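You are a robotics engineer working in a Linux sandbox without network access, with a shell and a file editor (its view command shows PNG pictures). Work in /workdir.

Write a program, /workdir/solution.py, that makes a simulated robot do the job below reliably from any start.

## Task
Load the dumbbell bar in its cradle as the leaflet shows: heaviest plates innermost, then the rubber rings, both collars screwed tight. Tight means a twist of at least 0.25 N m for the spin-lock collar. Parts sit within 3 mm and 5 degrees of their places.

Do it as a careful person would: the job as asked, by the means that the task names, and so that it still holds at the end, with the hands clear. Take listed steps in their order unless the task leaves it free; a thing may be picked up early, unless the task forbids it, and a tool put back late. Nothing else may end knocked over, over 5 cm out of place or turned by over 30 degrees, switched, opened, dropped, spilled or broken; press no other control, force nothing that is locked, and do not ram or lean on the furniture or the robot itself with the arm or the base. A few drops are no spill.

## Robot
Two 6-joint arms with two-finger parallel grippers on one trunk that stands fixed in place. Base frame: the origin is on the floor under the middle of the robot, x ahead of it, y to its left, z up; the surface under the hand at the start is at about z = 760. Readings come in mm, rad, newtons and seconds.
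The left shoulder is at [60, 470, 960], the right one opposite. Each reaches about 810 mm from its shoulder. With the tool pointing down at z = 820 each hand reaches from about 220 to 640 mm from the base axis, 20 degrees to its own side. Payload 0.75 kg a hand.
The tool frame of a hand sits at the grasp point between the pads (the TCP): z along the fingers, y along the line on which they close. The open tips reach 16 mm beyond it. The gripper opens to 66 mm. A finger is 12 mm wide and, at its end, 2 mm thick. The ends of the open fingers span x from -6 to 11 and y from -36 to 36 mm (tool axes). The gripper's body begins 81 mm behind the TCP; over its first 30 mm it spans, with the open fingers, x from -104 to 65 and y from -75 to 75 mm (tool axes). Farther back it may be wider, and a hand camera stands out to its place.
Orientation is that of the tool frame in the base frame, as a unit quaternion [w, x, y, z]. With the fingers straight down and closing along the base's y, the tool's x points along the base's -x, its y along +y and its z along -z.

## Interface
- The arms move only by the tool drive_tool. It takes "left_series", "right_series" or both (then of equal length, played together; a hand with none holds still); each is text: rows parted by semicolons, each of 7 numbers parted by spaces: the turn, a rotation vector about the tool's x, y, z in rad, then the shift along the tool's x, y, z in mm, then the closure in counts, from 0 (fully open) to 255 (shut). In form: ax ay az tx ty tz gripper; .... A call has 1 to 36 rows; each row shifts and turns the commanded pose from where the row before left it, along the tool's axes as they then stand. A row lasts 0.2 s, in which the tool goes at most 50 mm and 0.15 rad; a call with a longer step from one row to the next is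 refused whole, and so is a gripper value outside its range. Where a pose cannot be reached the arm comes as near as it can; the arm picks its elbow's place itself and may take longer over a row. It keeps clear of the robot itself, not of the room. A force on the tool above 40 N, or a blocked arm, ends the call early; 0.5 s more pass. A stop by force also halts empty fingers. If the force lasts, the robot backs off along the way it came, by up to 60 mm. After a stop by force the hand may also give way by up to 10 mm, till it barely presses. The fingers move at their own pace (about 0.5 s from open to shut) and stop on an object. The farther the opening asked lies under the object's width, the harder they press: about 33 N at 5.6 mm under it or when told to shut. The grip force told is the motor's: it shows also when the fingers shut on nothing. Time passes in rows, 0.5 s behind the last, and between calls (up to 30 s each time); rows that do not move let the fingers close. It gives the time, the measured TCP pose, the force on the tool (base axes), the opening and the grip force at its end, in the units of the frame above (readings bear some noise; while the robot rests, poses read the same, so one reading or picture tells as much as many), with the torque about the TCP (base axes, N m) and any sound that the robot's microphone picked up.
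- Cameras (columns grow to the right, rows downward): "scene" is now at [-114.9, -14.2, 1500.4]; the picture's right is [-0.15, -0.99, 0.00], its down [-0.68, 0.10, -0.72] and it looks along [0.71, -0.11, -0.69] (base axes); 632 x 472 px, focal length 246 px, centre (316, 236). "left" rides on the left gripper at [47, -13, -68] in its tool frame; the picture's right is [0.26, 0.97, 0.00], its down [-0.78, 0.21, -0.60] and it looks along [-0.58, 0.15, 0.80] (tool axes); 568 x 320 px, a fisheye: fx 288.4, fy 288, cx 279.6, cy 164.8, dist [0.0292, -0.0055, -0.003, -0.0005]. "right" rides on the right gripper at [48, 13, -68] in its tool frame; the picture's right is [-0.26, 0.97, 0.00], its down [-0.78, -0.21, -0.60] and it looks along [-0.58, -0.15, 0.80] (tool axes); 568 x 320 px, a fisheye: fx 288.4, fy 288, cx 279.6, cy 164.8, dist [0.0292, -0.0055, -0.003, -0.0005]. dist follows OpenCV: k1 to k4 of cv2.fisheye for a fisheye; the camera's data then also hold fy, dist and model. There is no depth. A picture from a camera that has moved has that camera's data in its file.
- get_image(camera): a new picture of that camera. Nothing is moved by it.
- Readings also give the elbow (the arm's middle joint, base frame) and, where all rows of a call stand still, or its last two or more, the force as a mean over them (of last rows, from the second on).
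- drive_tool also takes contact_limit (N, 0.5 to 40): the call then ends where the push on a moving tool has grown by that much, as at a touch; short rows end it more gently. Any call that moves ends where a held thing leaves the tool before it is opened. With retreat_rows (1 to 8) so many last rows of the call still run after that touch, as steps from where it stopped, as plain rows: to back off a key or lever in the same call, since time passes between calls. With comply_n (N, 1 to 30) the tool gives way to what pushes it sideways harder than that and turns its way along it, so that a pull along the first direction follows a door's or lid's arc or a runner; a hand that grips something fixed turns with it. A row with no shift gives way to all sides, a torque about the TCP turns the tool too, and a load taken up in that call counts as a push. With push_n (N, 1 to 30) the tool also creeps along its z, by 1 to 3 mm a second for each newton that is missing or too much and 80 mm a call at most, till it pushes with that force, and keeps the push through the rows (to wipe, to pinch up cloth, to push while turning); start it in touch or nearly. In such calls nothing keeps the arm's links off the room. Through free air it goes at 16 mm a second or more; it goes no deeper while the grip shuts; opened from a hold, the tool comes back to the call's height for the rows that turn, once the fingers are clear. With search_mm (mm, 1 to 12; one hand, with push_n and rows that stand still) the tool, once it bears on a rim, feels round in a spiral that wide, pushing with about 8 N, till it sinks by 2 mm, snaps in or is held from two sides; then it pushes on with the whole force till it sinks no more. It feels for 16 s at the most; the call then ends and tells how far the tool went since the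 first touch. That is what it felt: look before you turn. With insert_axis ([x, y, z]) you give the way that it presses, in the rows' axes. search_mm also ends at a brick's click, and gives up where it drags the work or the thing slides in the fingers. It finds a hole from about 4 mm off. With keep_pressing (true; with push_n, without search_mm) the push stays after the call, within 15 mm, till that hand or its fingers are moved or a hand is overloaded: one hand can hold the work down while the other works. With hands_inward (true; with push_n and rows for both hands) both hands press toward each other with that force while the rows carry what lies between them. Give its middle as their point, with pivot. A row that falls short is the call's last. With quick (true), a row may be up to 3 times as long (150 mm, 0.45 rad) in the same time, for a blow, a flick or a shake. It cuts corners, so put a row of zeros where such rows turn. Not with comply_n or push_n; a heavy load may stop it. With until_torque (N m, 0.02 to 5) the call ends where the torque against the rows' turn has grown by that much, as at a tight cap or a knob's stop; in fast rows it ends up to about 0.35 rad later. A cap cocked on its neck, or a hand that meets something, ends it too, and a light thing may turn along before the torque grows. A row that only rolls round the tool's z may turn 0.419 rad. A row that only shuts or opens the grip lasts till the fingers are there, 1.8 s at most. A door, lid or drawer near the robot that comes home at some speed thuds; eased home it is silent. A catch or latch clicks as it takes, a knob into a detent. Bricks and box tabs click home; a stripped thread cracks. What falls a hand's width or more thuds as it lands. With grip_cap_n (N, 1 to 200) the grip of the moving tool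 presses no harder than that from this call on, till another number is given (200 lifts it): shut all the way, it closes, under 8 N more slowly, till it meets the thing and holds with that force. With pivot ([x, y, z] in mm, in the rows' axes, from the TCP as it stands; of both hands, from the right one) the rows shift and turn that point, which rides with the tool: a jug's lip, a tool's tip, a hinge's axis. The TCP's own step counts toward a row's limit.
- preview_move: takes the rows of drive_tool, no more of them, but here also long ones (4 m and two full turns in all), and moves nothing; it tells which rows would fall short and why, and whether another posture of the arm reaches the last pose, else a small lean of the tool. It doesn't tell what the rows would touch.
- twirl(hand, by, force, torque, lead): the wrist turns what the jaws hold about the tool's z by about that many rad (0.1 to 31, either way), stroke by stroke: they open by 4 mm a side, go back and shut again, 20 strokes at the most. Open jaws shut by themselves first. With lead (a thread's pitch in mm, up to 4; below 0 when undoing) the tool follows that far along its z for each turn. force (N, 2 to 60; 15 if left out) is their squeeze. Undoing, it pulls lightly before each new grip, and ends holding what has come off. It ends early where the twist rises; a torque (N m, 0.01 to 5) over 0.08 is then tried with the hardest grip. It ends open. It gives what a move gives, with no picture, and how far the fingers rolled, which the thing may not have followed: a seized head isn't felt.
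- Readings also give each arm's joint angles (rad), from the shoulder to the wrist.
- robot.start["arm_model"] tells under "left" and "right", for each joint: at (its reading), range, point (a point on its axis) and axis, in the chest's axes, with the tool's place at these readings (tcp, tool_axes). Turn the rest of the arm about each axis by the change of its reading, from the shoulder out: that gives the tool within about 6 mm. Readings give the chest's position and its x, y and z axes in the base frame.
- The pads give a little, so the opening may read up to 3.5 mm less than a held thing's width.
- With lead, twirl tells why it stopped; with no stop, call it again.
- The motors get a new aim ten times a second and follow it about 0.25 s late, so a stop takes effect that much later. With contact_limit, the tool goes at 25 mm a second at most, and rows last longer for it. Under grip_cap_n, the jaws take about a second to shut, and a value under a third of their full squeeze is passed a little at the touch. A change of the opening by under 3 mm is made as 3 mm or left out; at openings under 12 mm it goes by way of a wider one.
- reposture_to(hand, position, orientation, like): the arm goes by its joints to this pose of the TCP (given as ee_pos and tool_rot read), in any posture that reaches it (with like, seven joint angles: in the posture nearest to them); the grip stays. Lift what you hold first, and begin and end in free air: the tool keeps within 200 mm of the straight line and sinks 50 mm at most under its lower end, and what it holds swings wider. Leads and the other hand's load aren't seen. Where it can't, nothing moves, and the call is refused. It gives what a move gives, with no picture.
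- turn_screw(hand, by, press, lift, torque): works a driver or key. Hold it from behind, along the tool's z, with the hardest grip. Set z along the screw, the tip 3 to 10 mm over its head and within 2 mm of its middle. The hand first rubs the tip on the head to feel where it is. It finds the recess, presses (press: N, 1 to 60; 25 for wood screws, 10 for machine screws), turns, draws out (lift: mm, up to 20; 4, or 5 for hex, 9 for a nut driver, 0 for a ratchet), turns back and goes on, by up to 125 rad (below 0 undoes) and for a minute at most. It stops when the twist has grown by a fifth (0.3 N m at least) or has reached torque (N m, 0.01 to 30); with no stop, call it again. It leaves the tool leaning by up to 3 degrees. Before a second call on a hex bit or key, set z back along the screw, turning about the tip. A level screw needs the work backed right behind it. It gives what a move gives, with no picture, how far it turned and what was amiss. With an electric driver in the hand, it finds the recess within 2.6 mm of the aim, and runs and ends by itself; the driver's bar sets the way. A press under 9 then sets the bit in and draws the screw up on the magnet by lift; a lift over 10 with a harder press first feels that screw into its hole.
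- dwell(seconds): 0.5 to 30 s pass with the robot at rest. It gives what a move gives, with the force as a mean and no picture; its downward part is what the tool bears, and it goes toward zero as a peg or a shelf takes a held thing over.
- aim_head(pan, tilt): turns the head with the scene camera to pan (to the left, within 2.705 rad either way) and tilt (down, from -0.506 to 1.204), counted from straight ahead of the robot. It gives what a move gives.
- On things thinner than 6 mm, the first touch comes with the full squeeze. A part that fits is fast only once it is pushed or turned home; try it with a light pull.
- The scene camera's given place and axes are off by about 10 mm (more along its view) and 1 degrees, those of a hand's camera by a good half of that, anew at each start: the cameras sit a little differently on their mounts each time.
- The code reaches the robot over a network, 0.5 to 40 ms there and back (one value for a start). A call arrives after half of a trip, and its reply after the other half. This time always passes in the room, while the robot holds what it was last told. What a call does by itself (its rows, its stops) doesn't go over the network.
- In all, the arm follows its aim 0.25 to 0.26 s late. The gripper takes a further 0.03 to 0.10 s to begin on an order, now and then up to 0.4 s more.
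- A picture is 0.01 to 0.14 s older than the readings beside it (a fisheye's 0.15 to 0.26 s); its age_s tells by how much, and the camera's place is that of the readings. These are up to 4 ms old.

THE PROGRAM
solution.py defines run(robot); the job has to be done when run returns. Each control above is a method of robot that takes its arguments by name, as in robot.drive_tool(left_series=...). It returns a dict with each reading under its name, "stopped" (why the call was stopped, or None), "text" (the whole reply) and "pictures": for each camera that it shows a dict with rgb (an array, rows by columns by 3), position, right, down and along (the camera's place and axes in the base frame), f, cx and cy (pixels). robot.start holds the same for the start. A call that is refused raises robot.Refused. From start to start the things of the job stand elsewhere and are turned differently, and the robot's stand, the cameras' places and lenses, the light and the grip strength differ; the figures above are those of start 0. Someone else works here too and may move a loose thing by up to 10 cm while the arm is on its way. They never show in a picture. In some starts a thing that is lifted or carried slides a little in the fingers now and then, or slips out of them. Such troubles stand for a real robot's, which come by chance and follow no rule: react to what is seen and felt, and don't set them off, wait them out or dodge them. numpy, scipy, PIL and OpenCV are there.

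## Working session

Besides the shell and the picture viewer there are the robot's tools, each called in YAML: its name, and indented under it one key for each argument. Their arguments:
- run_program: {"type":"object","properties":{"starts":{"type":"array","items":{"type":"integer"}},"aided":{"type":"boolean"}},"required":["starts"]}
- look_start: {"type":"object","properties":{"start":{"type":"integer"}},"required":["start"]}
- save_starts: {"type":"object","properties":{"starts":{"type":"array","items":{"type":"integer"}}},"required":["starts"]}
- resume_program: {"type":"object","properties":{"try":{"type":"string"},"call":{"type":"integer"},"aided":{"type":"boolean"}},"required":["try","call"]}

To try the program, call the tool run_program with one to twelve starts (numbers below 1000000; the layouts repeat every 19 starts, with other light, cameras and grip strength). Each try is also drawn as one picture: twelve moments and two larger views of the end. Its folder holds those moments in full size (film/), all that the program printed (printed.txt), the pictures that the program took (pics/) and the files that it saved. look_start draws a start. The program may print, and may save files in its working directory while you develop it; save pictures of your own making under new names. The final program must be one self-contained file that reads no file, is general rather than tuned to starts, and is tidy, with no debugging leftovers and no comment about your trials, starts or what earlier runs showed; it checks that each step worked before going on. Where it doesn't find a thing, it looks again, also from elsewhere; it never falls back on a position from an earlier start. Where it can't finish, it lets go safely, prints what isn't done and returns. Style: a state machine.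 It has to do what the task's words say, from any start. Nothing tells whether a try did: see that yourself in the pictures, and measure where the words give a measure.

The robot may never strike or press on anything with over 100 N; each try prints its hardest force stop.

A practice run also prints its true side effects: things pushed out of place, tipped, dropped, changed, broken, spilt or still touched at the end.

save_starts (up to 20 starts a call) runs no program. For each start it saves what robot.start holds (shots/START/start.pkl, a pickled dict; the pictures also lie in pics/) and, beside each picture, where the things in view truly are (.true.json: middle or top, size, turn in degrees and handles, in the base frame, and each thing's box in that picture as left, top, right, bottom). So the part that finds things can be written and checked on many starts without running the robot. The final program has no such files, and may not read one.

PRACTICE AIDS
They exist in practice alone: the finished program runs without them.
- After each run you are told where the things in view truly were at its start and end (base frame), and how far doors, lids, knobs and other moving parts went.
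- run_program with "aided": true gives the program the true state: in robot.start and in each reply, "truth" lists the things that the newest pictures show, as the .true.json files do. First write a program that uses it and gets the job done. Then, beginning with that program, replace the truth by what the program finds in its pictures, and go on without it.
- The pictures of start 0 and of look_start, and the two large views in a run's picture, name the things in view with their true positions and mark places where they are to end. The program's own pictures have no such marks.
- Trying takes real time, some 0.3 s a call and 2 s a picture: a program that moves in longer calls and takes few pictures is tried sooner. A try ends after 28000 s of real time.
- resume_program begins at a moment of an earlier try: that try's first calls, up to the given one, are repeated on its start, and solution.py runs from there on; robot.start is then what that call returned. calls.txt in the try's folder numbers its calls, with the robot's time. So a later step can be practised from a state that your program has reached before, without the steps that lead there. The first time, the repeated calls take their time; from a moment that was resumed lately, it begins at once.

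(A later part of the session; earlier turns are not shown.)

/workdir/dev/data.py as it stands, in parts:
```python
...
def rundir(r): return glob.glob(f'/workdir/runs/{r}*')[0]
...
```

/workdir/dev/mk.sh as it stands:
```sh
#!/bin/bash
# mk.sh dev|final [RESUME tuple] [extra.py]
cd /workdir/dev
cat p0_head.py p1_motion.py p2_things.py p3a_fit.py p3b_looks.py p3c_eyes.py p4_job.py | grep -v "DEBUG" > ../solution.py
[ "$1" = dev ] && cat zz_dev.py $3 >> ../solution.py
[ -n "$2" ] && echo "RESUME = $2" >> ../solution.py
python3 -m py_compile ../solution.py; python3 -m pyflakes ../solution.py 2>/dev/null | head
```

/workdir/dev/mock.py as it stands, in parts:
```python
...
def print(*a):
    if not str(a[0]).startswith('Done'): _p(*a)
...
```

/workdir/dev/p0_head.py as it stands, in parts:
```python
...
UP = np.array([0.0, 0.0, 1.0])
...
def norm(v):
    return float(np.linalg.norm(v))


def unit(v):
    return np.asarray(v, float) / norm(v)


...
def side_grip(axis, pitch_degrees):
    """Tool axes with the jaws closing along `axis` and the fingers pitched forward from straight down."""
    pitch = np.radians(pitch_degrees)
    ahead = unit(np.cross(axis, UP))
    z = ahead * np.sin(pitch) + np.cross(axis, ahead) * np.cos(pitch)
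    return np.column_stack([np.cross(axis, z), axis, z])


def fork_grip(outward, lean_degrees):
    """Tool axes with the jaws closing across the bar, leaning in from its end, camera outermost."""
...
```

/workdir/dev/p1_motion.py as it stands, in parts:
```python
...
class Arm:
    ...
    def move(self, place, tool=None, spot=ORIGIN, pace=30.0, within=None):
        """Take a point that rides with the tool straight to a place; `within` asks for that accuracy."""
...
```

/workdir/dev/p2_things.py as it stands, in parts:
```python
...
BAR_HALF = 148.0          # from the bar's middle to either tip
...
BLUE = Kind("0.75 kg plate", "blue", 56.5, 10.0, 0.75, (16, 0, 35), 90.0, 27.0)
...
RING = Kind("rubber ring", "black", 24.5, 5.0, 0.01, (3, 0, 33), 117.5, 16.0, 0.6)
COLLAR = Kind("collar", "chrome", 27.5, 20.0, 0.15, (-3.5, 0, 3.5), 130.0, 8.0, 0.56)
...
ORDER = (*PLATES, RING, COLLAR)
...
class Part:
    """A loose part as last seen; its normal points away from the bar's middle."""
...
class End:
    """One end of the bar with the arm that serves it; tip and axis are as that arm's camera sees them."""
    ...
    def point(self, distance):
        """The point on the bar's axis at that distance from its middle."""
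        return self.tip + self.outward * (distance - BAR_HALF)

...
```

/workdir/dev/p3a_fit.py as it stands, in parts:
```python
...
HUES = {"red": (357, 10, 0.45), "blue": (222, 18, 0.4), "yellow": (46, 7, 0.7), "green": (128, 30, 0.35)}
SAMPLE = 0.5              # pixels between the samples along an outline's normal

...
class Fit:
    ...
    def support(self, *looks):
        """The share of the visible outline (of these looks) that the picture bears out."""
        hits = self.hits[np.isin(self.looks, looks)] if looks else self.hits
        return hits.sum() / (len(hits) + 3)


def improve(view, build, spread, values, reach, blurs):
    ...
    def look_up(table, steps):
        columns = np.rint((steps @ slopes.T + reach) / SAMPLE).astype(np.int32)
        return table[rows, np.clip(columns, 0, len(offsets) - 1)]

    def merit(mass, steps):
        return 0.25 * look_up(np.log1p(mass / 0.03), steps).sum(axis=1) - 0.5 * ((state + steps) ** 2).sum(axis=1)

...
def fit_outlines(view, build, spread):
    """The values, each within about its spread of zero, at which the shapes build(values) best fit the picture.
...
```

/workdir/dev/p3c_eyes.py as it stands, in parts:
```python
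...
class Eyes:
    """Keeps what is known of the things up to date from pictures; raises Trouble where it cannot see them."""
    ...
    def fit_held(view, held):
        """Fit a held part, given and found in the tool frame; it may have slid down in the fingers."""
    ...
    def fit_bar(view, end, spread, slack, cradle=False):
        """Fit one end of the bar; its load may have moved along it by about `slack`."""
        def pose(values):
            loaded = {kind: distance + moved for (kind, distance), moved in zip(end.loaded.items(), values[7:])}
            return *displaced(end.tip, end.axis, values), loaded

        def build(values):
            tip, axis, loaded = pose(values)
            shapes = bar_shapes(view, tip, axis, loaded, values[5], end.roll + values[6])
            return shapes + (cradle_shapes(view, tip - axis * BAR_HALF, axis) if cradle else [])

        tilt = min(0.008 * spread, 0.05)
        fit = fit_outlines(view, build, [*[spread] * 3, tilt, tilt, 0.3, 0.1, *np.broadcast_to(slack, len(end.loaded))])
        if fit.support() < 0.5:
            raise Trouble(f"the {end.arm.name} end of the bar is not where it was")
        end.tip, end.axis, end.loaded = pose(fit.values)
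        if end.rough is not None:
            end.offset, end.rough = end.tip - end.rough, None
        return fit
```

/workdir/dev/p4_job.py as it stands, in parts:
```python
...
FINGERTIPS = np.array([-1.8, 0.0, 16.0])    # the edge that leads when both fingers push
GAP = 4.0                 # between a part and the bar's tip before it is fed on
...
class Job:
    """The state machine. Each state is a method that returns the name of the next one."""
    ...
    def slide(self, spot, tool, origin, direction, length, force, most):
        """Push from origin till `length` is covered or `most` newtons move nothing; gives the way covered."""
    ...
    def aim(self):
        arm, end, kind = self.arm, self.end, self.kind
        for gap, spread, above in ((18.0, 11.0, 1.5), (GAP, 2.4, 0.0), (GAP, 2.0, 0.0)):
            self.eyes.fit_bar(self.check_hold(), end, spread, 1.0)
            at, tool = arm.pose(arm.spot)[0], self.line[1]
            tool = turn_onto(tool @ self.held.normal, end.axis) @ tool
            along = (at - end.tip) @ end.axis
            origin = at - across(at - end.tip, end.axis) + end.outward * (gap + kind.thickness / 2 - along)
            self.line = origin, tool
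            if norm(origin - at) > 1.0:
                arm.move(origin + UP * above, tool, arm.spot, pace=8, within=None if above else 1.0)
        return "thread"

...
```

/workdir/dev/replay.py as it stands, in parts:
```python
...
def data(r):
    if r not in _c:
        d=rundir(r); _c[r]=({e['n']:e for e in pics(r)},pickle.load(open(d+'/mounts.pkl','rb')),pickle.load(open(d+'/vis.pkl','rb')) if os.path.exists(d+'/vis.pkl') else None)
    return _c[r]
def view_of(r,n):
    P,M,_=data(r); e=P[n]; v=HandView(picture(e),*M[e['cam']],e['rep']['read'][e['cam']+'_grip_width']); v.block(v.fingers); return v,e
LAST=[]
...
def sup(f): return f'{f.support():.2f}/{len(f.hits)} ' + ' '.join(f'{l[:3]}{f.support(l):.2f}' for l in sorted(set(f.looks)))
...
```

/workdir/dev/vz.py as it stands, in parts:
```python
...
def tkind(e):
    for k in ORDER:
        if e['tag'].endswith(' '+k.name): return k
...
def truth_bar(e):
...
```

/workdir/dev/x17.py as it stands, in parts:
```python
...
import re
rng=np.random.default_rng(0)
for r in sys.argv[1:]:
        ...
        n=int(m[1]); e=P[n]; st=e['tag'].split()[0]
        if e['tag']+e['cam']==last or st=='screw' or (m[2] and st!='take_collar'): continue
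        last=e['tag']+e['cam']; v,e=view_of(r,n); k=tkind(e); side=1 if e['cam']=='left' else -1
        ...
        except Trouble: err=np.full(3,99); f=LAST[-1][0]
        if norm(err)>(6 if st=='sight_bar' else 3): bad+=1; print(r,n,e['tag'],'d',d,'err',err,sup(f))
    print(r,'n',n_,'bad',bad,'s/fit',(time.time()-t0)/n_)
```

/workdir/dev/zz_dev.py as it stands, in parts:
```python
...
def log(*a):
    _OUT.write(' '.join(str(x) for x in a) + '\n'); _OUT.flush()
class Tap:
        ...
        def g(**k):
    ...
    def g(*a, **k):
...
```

```bash
cd /workdir/dev; python3 - <<'E'
s=open('x17.py').read()
s=s.replace("print(r,n,e['tag'],'d',d,'err',err,sup(f))","""print(r,n,e['tag'],'d',d,'err',err,sup(f),f'merit {f.merit:.1f}',end=' '); end.tip=tip.copy(); end.loaded=dict(L); end.axis=ax; g=Eyes.fit_bar(v,end,2.0,1.0,st=='sight_bar'); print(f'| true {g.merit-1.8:.1f} {g.support():.2f}/{len(g.hits)}',end.tip-tip)""")
s=s.replace("; L={kk","; ax=end.axis; L={kk").replace("or (m[2] and st!='take_collar'): continue","or m[2] or st not in ONLY: continue").replace("rng=np","ONLY=os.environ.get('ONLY','aim sight_bar push'); rng=np").replace("default_rng(0)","default_rng(int(os.environ.get('SEED',0)))")
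open('x17.py','w').write(s)
E
export OMP_NUM_THREADS=1 OPENBLAS_NUM_THREADS=1 ONLY=aim; (for s in 1 2 3; do SEED=$s python3 x17.py 017_start0 017_start11; done > /tmp/a) & for s in 1 2; do SEED=$s python3 x17.py 017_start2 017_start13; done; wait; cat /tmp/a
```

```text
017_start2 496 aim 0.25 kg plate d [ -1.6 -20.7  -2.2] err [-1.7 -4.9  0.9] 0.75/201 met0.95 rib0.41 thr0.78 yel0.88 merit 67.3 | true 64.6 0.69/194 [-0.2 -0.1  0.1]
017_start2 n 12 bad 1 s/fit 1.9469216863314311
017_start13 278 aim 0.5 kg plate d [ -2.    0.5 -20.8] err [ 7.2  2.6 -3.7] 0.60/207 blu0.76 met0.61 rib0.41 thr0.67 merit 52.4 | true 49.7 0.62/165 [ 0.8 -0.5  0.1]
017_start13 412 aim 0.25 kg plate d [19.4 -1.2 -7.6] err [ 2.6  5.2 -2.1] 0.78/215 blu0.25 met0.88 rib0.62 thr0.67 yel0.91 merit 79.6 | true 73.2 0.80/214 [ 2.5  5.2 -2.1]
017_start13 550 aim rubber ring d [  9.7  -9.7 -15.7] err [ 3.4  5.2 -2.9] 0.82/239 blu0.73 gre0.86 met0.86 rib0.70 thr0.63 yel0.89 merit 92.7 | true 82.0 0.82/237 [ 3.2  5.2 -2.7]
017_start13 n 11 bad 3 s/fit 2.340196067636663
017_start2 37 aim 1 kg plate d [  5.7 -15.8 -12.5] err [99 99 99] 0.34/237 met0.47 rib0.15 thr0.49 merit 39.2 | true 47.2 0.91/115 [-0.  0.  0.]
017_start2 217 aim 0.75 kg plate d [  2.1 -15.1  14.3] err [-8.9 -2.6  6.7] 0.67/235 met0.62 red0.83 rib0.54 thr0.79 merit 76.5 | true 72.9 0.76/211 [-0.2 -0.1  0.1]
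017_start2 304 aim 0.5 kg plate d [-8.7  6.8 17.7] err [-7.5  1.2  4.7] 0.63/176 blu0.84 met0.48 rib0.56 thr0.76 merit 56.8 | true 55.0 0.68/162 [ 0.1 -0.2 -0.1]
017_start2 376 aim 0.5 kg plate d [12.8  2.  16.4] err [ 4.5  6.2 -2.8] 0.65/217 blu0.84 met0.58 rib0.49 thr0.78 merit 66.4 | true 65.6 0.75/193 [ 0.3  0.1 -0.2]
017_start2 496 aim 0.25 kg plate d [-11.1 -15.7  -8.2] err [-1.9 -5.   1. ] 0.75/203 met0.95 rib0.41 thr0.78 yel0.88 merit 67.2 | true 64.6 0.69/194 [-0.2 -0.1  0.1]
017_start2 n 12 bad 5 s/fit 2.6188125610351562
017_start13 278 aim 0.5 kg plate d [ -8.5 -13.7 -13.3] err [ 15.8 -16.9 -10.6] 0.50/222 blu0.15 met0.73 rib0.30 thr0.54 merit 52.7 | true 49.7 0.62/165 [ 0.8 -0.5  0.1]
017_start13 412 aim 0.25 kg plate d [16.6 -9.3  8.6] err [ 2.6  5.2 -2.2] 0.78/214 blu0.25 met0.86 rib0.65 thr0.65 yel0.91 merit 78.9 | true 73.2 0.80/214 [ 2.5  5.2 -2.1]
017_start13 467 aim 0.25 kg plate d [ 14.1  -2.5 -15.2] err [-0.1 -4.5  0.3] 0.76/190 met0.87 rib0.49 thr0.81 yel0.87 merit 63.3 | true 56.2 0.63/182 [ 0.1  0.1 -0. ]
017_start13 550 aim rubber ring d [-20.4  -1.2  -4.5] err [ 3.2  5.3 -2.7] 0.83/240 blu0.67 gre0.91 met0.88 rib0.70 thr0.62 yel0.89 merit 93.0 | true 82.0 0.82/237 [ 3.2  5.2 -2.7]
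017_start13 n 11 bad 4 s/fit 2.6889214515686035
017_start0 307 aim 0.5 kg plate d [-17.1 -11.9  -1.1] err [ 0.6 -6.4 -2.5] 0.54/196 blu0.59 met0.53 rib0.54 thr0.46 merit 50.2 | true 55.0 0.68/176 [ 0.1 -0.1 -0. ]
017_start0 n 12 bad 1 s/fit 2.1261993646621704
017_start11 n 3 bad 0 s/fit 1.7760005791982014
017_start0 46 aim 1 kg plate d [  5.7 -15.8 -12.5] err [-2.7 -4.7  2. ] 0.77/95 met0.54 rib0.85 thr0.79 merit 33.9 | true 44.1 0.92/101 [-0.2  0.2  0.2]
017_start0 212 aim 0.75 kg plate d [  2.1 -15.1  14.3] err [-2.9 -3.2  2. ] 0.65/218 met0.63 red0.86 rib0.52 thr0.70 merit 69.6 | true 70.8 0.67/219 [ 0.1 -0.1  0.1]
017_start0 473 aim 0.25 kg plate d [-11.1 -15.7  -8.2] err [-0.1  4.3  0. ] 0.61/216 met0.52 rib0.64 thr0.52 yel0.83 merit 61.9 | true 56.5 0.64/188 [-0.1 -0.   0.1]
017_start0 n 12 bad 3 s/fit 3.2663413087526956
017_start11 90 aim 1 kg plate d [12.1 14.2 -9.4] err [99 99 99] 0.43/230 met0.63 rib0.32 thr0.38 merit 45.0 | true 51.8 0.74/156 [ 0.3  0.2 -0.2]
017_start11 150 aim 0.75 kg plate d [-13.3  -2.4 -15.9] err [-6.1  0.6  5.8] 0.75/197 met0.67 red0.92 rib0.61 thr0.88 merit 71.2 | true 67.4 0.58/230 [-0.3  0.1  0.4]
017_start11 n 3 bad 2 s/fit 2.5523683230082193
017_start0 212 aim 0.75 kg plate d [20.5 -4.3  0.5] err [ 3.4  4.  -2.4] 0.73/206 met0.61 red0.83 rib0.69 thr0.73 merit 65.4 | true 70.8 0.67/219 [ 0.1 -0.1  0.1]
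017_start0 n 12 bad 1 s/fit 3.1936909755071006
017_start11 150 aim 0.75 kg plate d [  6.7 -12.3 -15.5] err [-3.4 -2.9  3.1] 0.65/237 met0.59 red0.92 rib0.55 thr0.59 merit 74.0 | true 67.4 0.58/230 [-0.3  0.1  0.4]
017_start11 n 3 bad 1 s/fit 2.735166629155477
```

```bash
cd /workdir/dev; sed -i 's|        return 0.25 \* look_up(np.log1p(mass / 0.03), steps).sum(axis=1) - 0.5|        return 0.25 * look_up(np.log1p(mass / 0.03) - BASE, steps).sum(axis=1) - 0.5|; s|^SAMPLE = 0.5 |BASE = 0.8\nSAMPLE = 0.5 |' p3a_fit.py; cat > x18.py <<'E'
from replay import *
import re
rng=np.random.default_rng(0); A=lambda s:np.array(s.split(),float)
vz.BASE=float(os.environ.get('BASE',.8)); SP=eval(os.environ.get('SP','(11,4.5,2.5)')); D=eval(os.environ.get('D','(18,7,3)')); R=[[],[],[]]
for r in sys.argv[1:]:
    txt=open(rundir(r)+'/out.txt').read(); P=data(r)[0]
    for blk in re.split(r'(?m)^== ',txt):
        if ' aim ' not in blk.split('\n')[0]: continue
        for i,m in enumerate(re.finditer(r'held #(\d+) w=\S+ \[([^]]*)\] n \[[^]]*\] err \[([^]]*)\].*\n.*bar #\d+ moved \[[^]]*\] err \[([^]]*)\] ax \[([^]]*)\] slack \[([^]]*)\] true \[([^]]*)\]',blk)):
            if not SP[i]: continue
            n=int(m[1]); v,e=view_of(r,n); k=tkind(e); side=1 if e['cam']=='left' else -1; tb=truth_bar(e)
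            if tb is None or k is RING: continue
            end=End(type('A',(),dict(name=e['cam'])),side); tip=tb[0]+A(m[3]); end.axis=unit(unit(A(m[5]))+rng.normal(size=3)*(.03,.015,.01)[i]); end.outward=tb[1]; end.loaded={kk:kk.home+s+rng.normal()*.7 for kk,s in zip(ORDER,np.nan_to_num(A(m[7])))}
            nrm=np.array([0,side,0.]) if k is not COLLAR else fork_grip(np.array([0,side,0.]),30).T@np.array([0,side,0.])
            Eyes.fit_held(v,Part(k,A(m[2]),nrm))
            d=unit(rng.normal(size=3))*D[i]; end.tip=tip+d
            try: f=Eyes.fit_bar(v,end,SP[i],1.0); err=end.tip-tip
            except Trouble: err=np.full(3,99); f=LAST[-1][0]
            R[i].append(err)
            if norm(err)>(7,4.5,4)[i] and os.environ.get('V'): print(r,n,i,e['tag'],'d',d,'err',err,sup(f))
for i,x in enumerate(R):
    if x: x=np.array(x); nn=np.linalg.norm(x,axis=1); print('BASE',vz.BASE,'look',i,'n',len(x),'pct50,75,90,100',np.percentile(nn,[50,75,90,100]),'>4.5:',(nn>4.5).sum(),'rms',np.sqrt((x[nn<4.5]**2).mean(0)))
E
export OMP_NUM_THREADS=1 OPENBLAS_NUM_THREADS=1; RS="017_start0 017_start11 017_start2 017_start13"; (BASE=0 python3 x18.py $RS > /tmp/a;  BASE=1.2 python3 x18.py $RS >> /tmp/a) & V=1 python3 x18.py $RS; wait; cat /tmp/a
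```

```text
017_start11 150 0 aim 0.75 kg plate d [-12.  -11.3  -7.2] err [-5.4 -3.7  5.5] 0.68/215 met0.52 red0.92 rib0.59 thr0.79
017_start2 45 2 aim 1 kg plate d [-2.3  1.7  0.9] err [-0.9  5.8 -0.2] 0.81/160 met0.78 rib0.83 thr0.67
017_start2 304 0 aim 0.5 kg plate d [-11.5  -7.3 -11.8] err [-9.3 -3.7  2.4] 0.64/171 blu0.80 met0.49 rib0.57 thr0.79
017_start2 310 2 aim 0.5 kg plate d [-1.5  2.2 -1.4] err [-1.8  5.3 -1.4] 0.64/163 blu0.00 met0.30 rib0.66 thr0.72
017_start2 429 0 aim 0.25 kg plate d [  8.5 -11.8  10.7] err [-7.2  1.7  1.2] 0.64/206 met0.74 rib0.41 thr0.65 yel0.82
017_start13 43 2 aim 1 kg plate d [-0.3  1.   2.8] err [-0.7  6.1 -0. ] 0.83/160 met0.70 rib0.84 thr0.80
017_start13 205 2 aim 0.75 kg plate d [-1.1 -2.8  0.1] err [-0.2 -7.   0.4] 0.70/165 met0.14 red0.00 rib0.79 thr0.83
BASE 0.8 look 0 n 32 pct50,75,90,100 [ 3.5  4.9  6.8 10.3] >4.5: 10 rms [1.5 1.4 1.5]
BASE 0.8 look 1 n 32 pct50,75,90,100 [1.3 1.9 2.4 3.1] >4.5: 0 rms [1.2 0.6 1. ]
BASE 0.8 look 2 n 32 pct50,75,90,100 [1.3 2.  5.4 7.1] >4.5: 4 rms [1.  0.5 0.9]
BASE 0.0 look 0 n 32 pct50,75,90,100 [3.  4.4 6.1 7.5] >4.5: 8 rms [1.6 1.4 1.6]
BASE 0.0 look 1 n 32 pct50,75,90,100 [1.3 1.9 2.4 3.1] >4.5: 0 rms [1.2 0.6 1. ]
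BASE 0.0 look 2 n 32 pct50,75,90,100 [1.3 2.  5.4 7.1] >4.5: 4 rms [1.  0.5 0.9]
BASE 1.2 look 0 n 32 pct50,75,90,100 [ 2.8  4.4  6.2 10.3] >4.5: 8 rms [1.7 1.1 1.5]
BASE 1.2 look 1 n 32 pct50,75,90,100 [1.3 1.9 2.4 3.1] >4.5: 0 rms [1.2 0.6 1. ]
BASE 1.2 look 2 n 32 pct50,75,90,100 [1.3 2.  5.4 7.1] >4.5: 4 rms [1.  0.5 0.9]
```

```bash
cd /workdir; python3 - <<'E'
def sub(f,a,b,n=1):
    s=open(f).read(); assert s.count(a)>=1,(f,a[:50]); open(f,'w').write(s.replace(a,b,n))
f='dev/p3a_fit.py'
sub(f,'BASE = 0.8\n',''); sub(f,'''        return 0.25 * look_up(np.log1p(mass / 0.03) - BASE, steps).sum(axis=1) - 0.5 * ((state + steps) ** 2).sum(axis=1)''','''        votes = look_up(np.log1p(mass / 0.03) - 0.8, steps)
        return 0.25 * votes.sum(axis=1) - 0.5 * ((state + steps) ** 2).sum(axis=1)''')
f='dev/p3c_eyes.py'
sub(f,'''        tilt = min(0.008 * spread, 0.05)
        fit = fit_outlines(view, build, [*[spread] * 3, tilt, tilt, 0.3, 0.1, *np.broadcast_to(slack, len(end.loaded))])
''','''        shift, tilt = np.broadcast_to(spread, 3), min(0.008 * np.max(spread), 0.05)
        fit = fit_outlines(view, build, [*shift, tilt, tilt, 0.3, 0.1, *[slack] * len(end.loaded)])
''')
sub('dev/p4_job.py','((18.0, 11.0, 1.5), (GAP, 2.4, 0.0), (GAP, 2.0, 0.0))','((20.0, 11.0, 1.5), (GAP, 5.0, 0.0), (GAP, (2.2, 0.8, 2.2), 0.0))')
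E
cat > dev/ex7.py <<'E'
import os
_S = int(os.getcwd().split('start')[-1]) if 'start' in os.getcwd() else 0
_V = (35, 28, 15, 45)[_S % 4]
_pf = Job.pitch_for
def _pitch(self, places, axis, spot, best=36):
    if self.state == 'grasp' and self.kind is BLUE and self.end.side < 0: log('VARIANT', _S, _V); return side_grip(axis, _V)
    return _pf(self, places, axis, spot, best)
Job.pitch_for = _pitch
_sd = Job.step_done
def _done(self):
    if self.kind is BLUE and self.end.side < 0:
        arm, end = self.arm, self.end; tool = fork_grip(end.axis, 45)
        arm.move(end.point(BAR_HALF + 25) + UP * 15, tool, FINGERTIPS, pace=20)
        origin = end.point(end.loaded[BLUE] + 10) + UP * 4
        arm.move(origin, tool, FINGERTIPS, pace=10, within=2); log('FIRM')
        self.slide(FINGERTIPS, tool, origin, -end.outward, 5 + end.slack + 2, 1.5, 7)
        return None
    return _sd(self)
Job.step_done = _done
E
dev/mk.sh dev "" ex7.py
```

```text
(no output)
```

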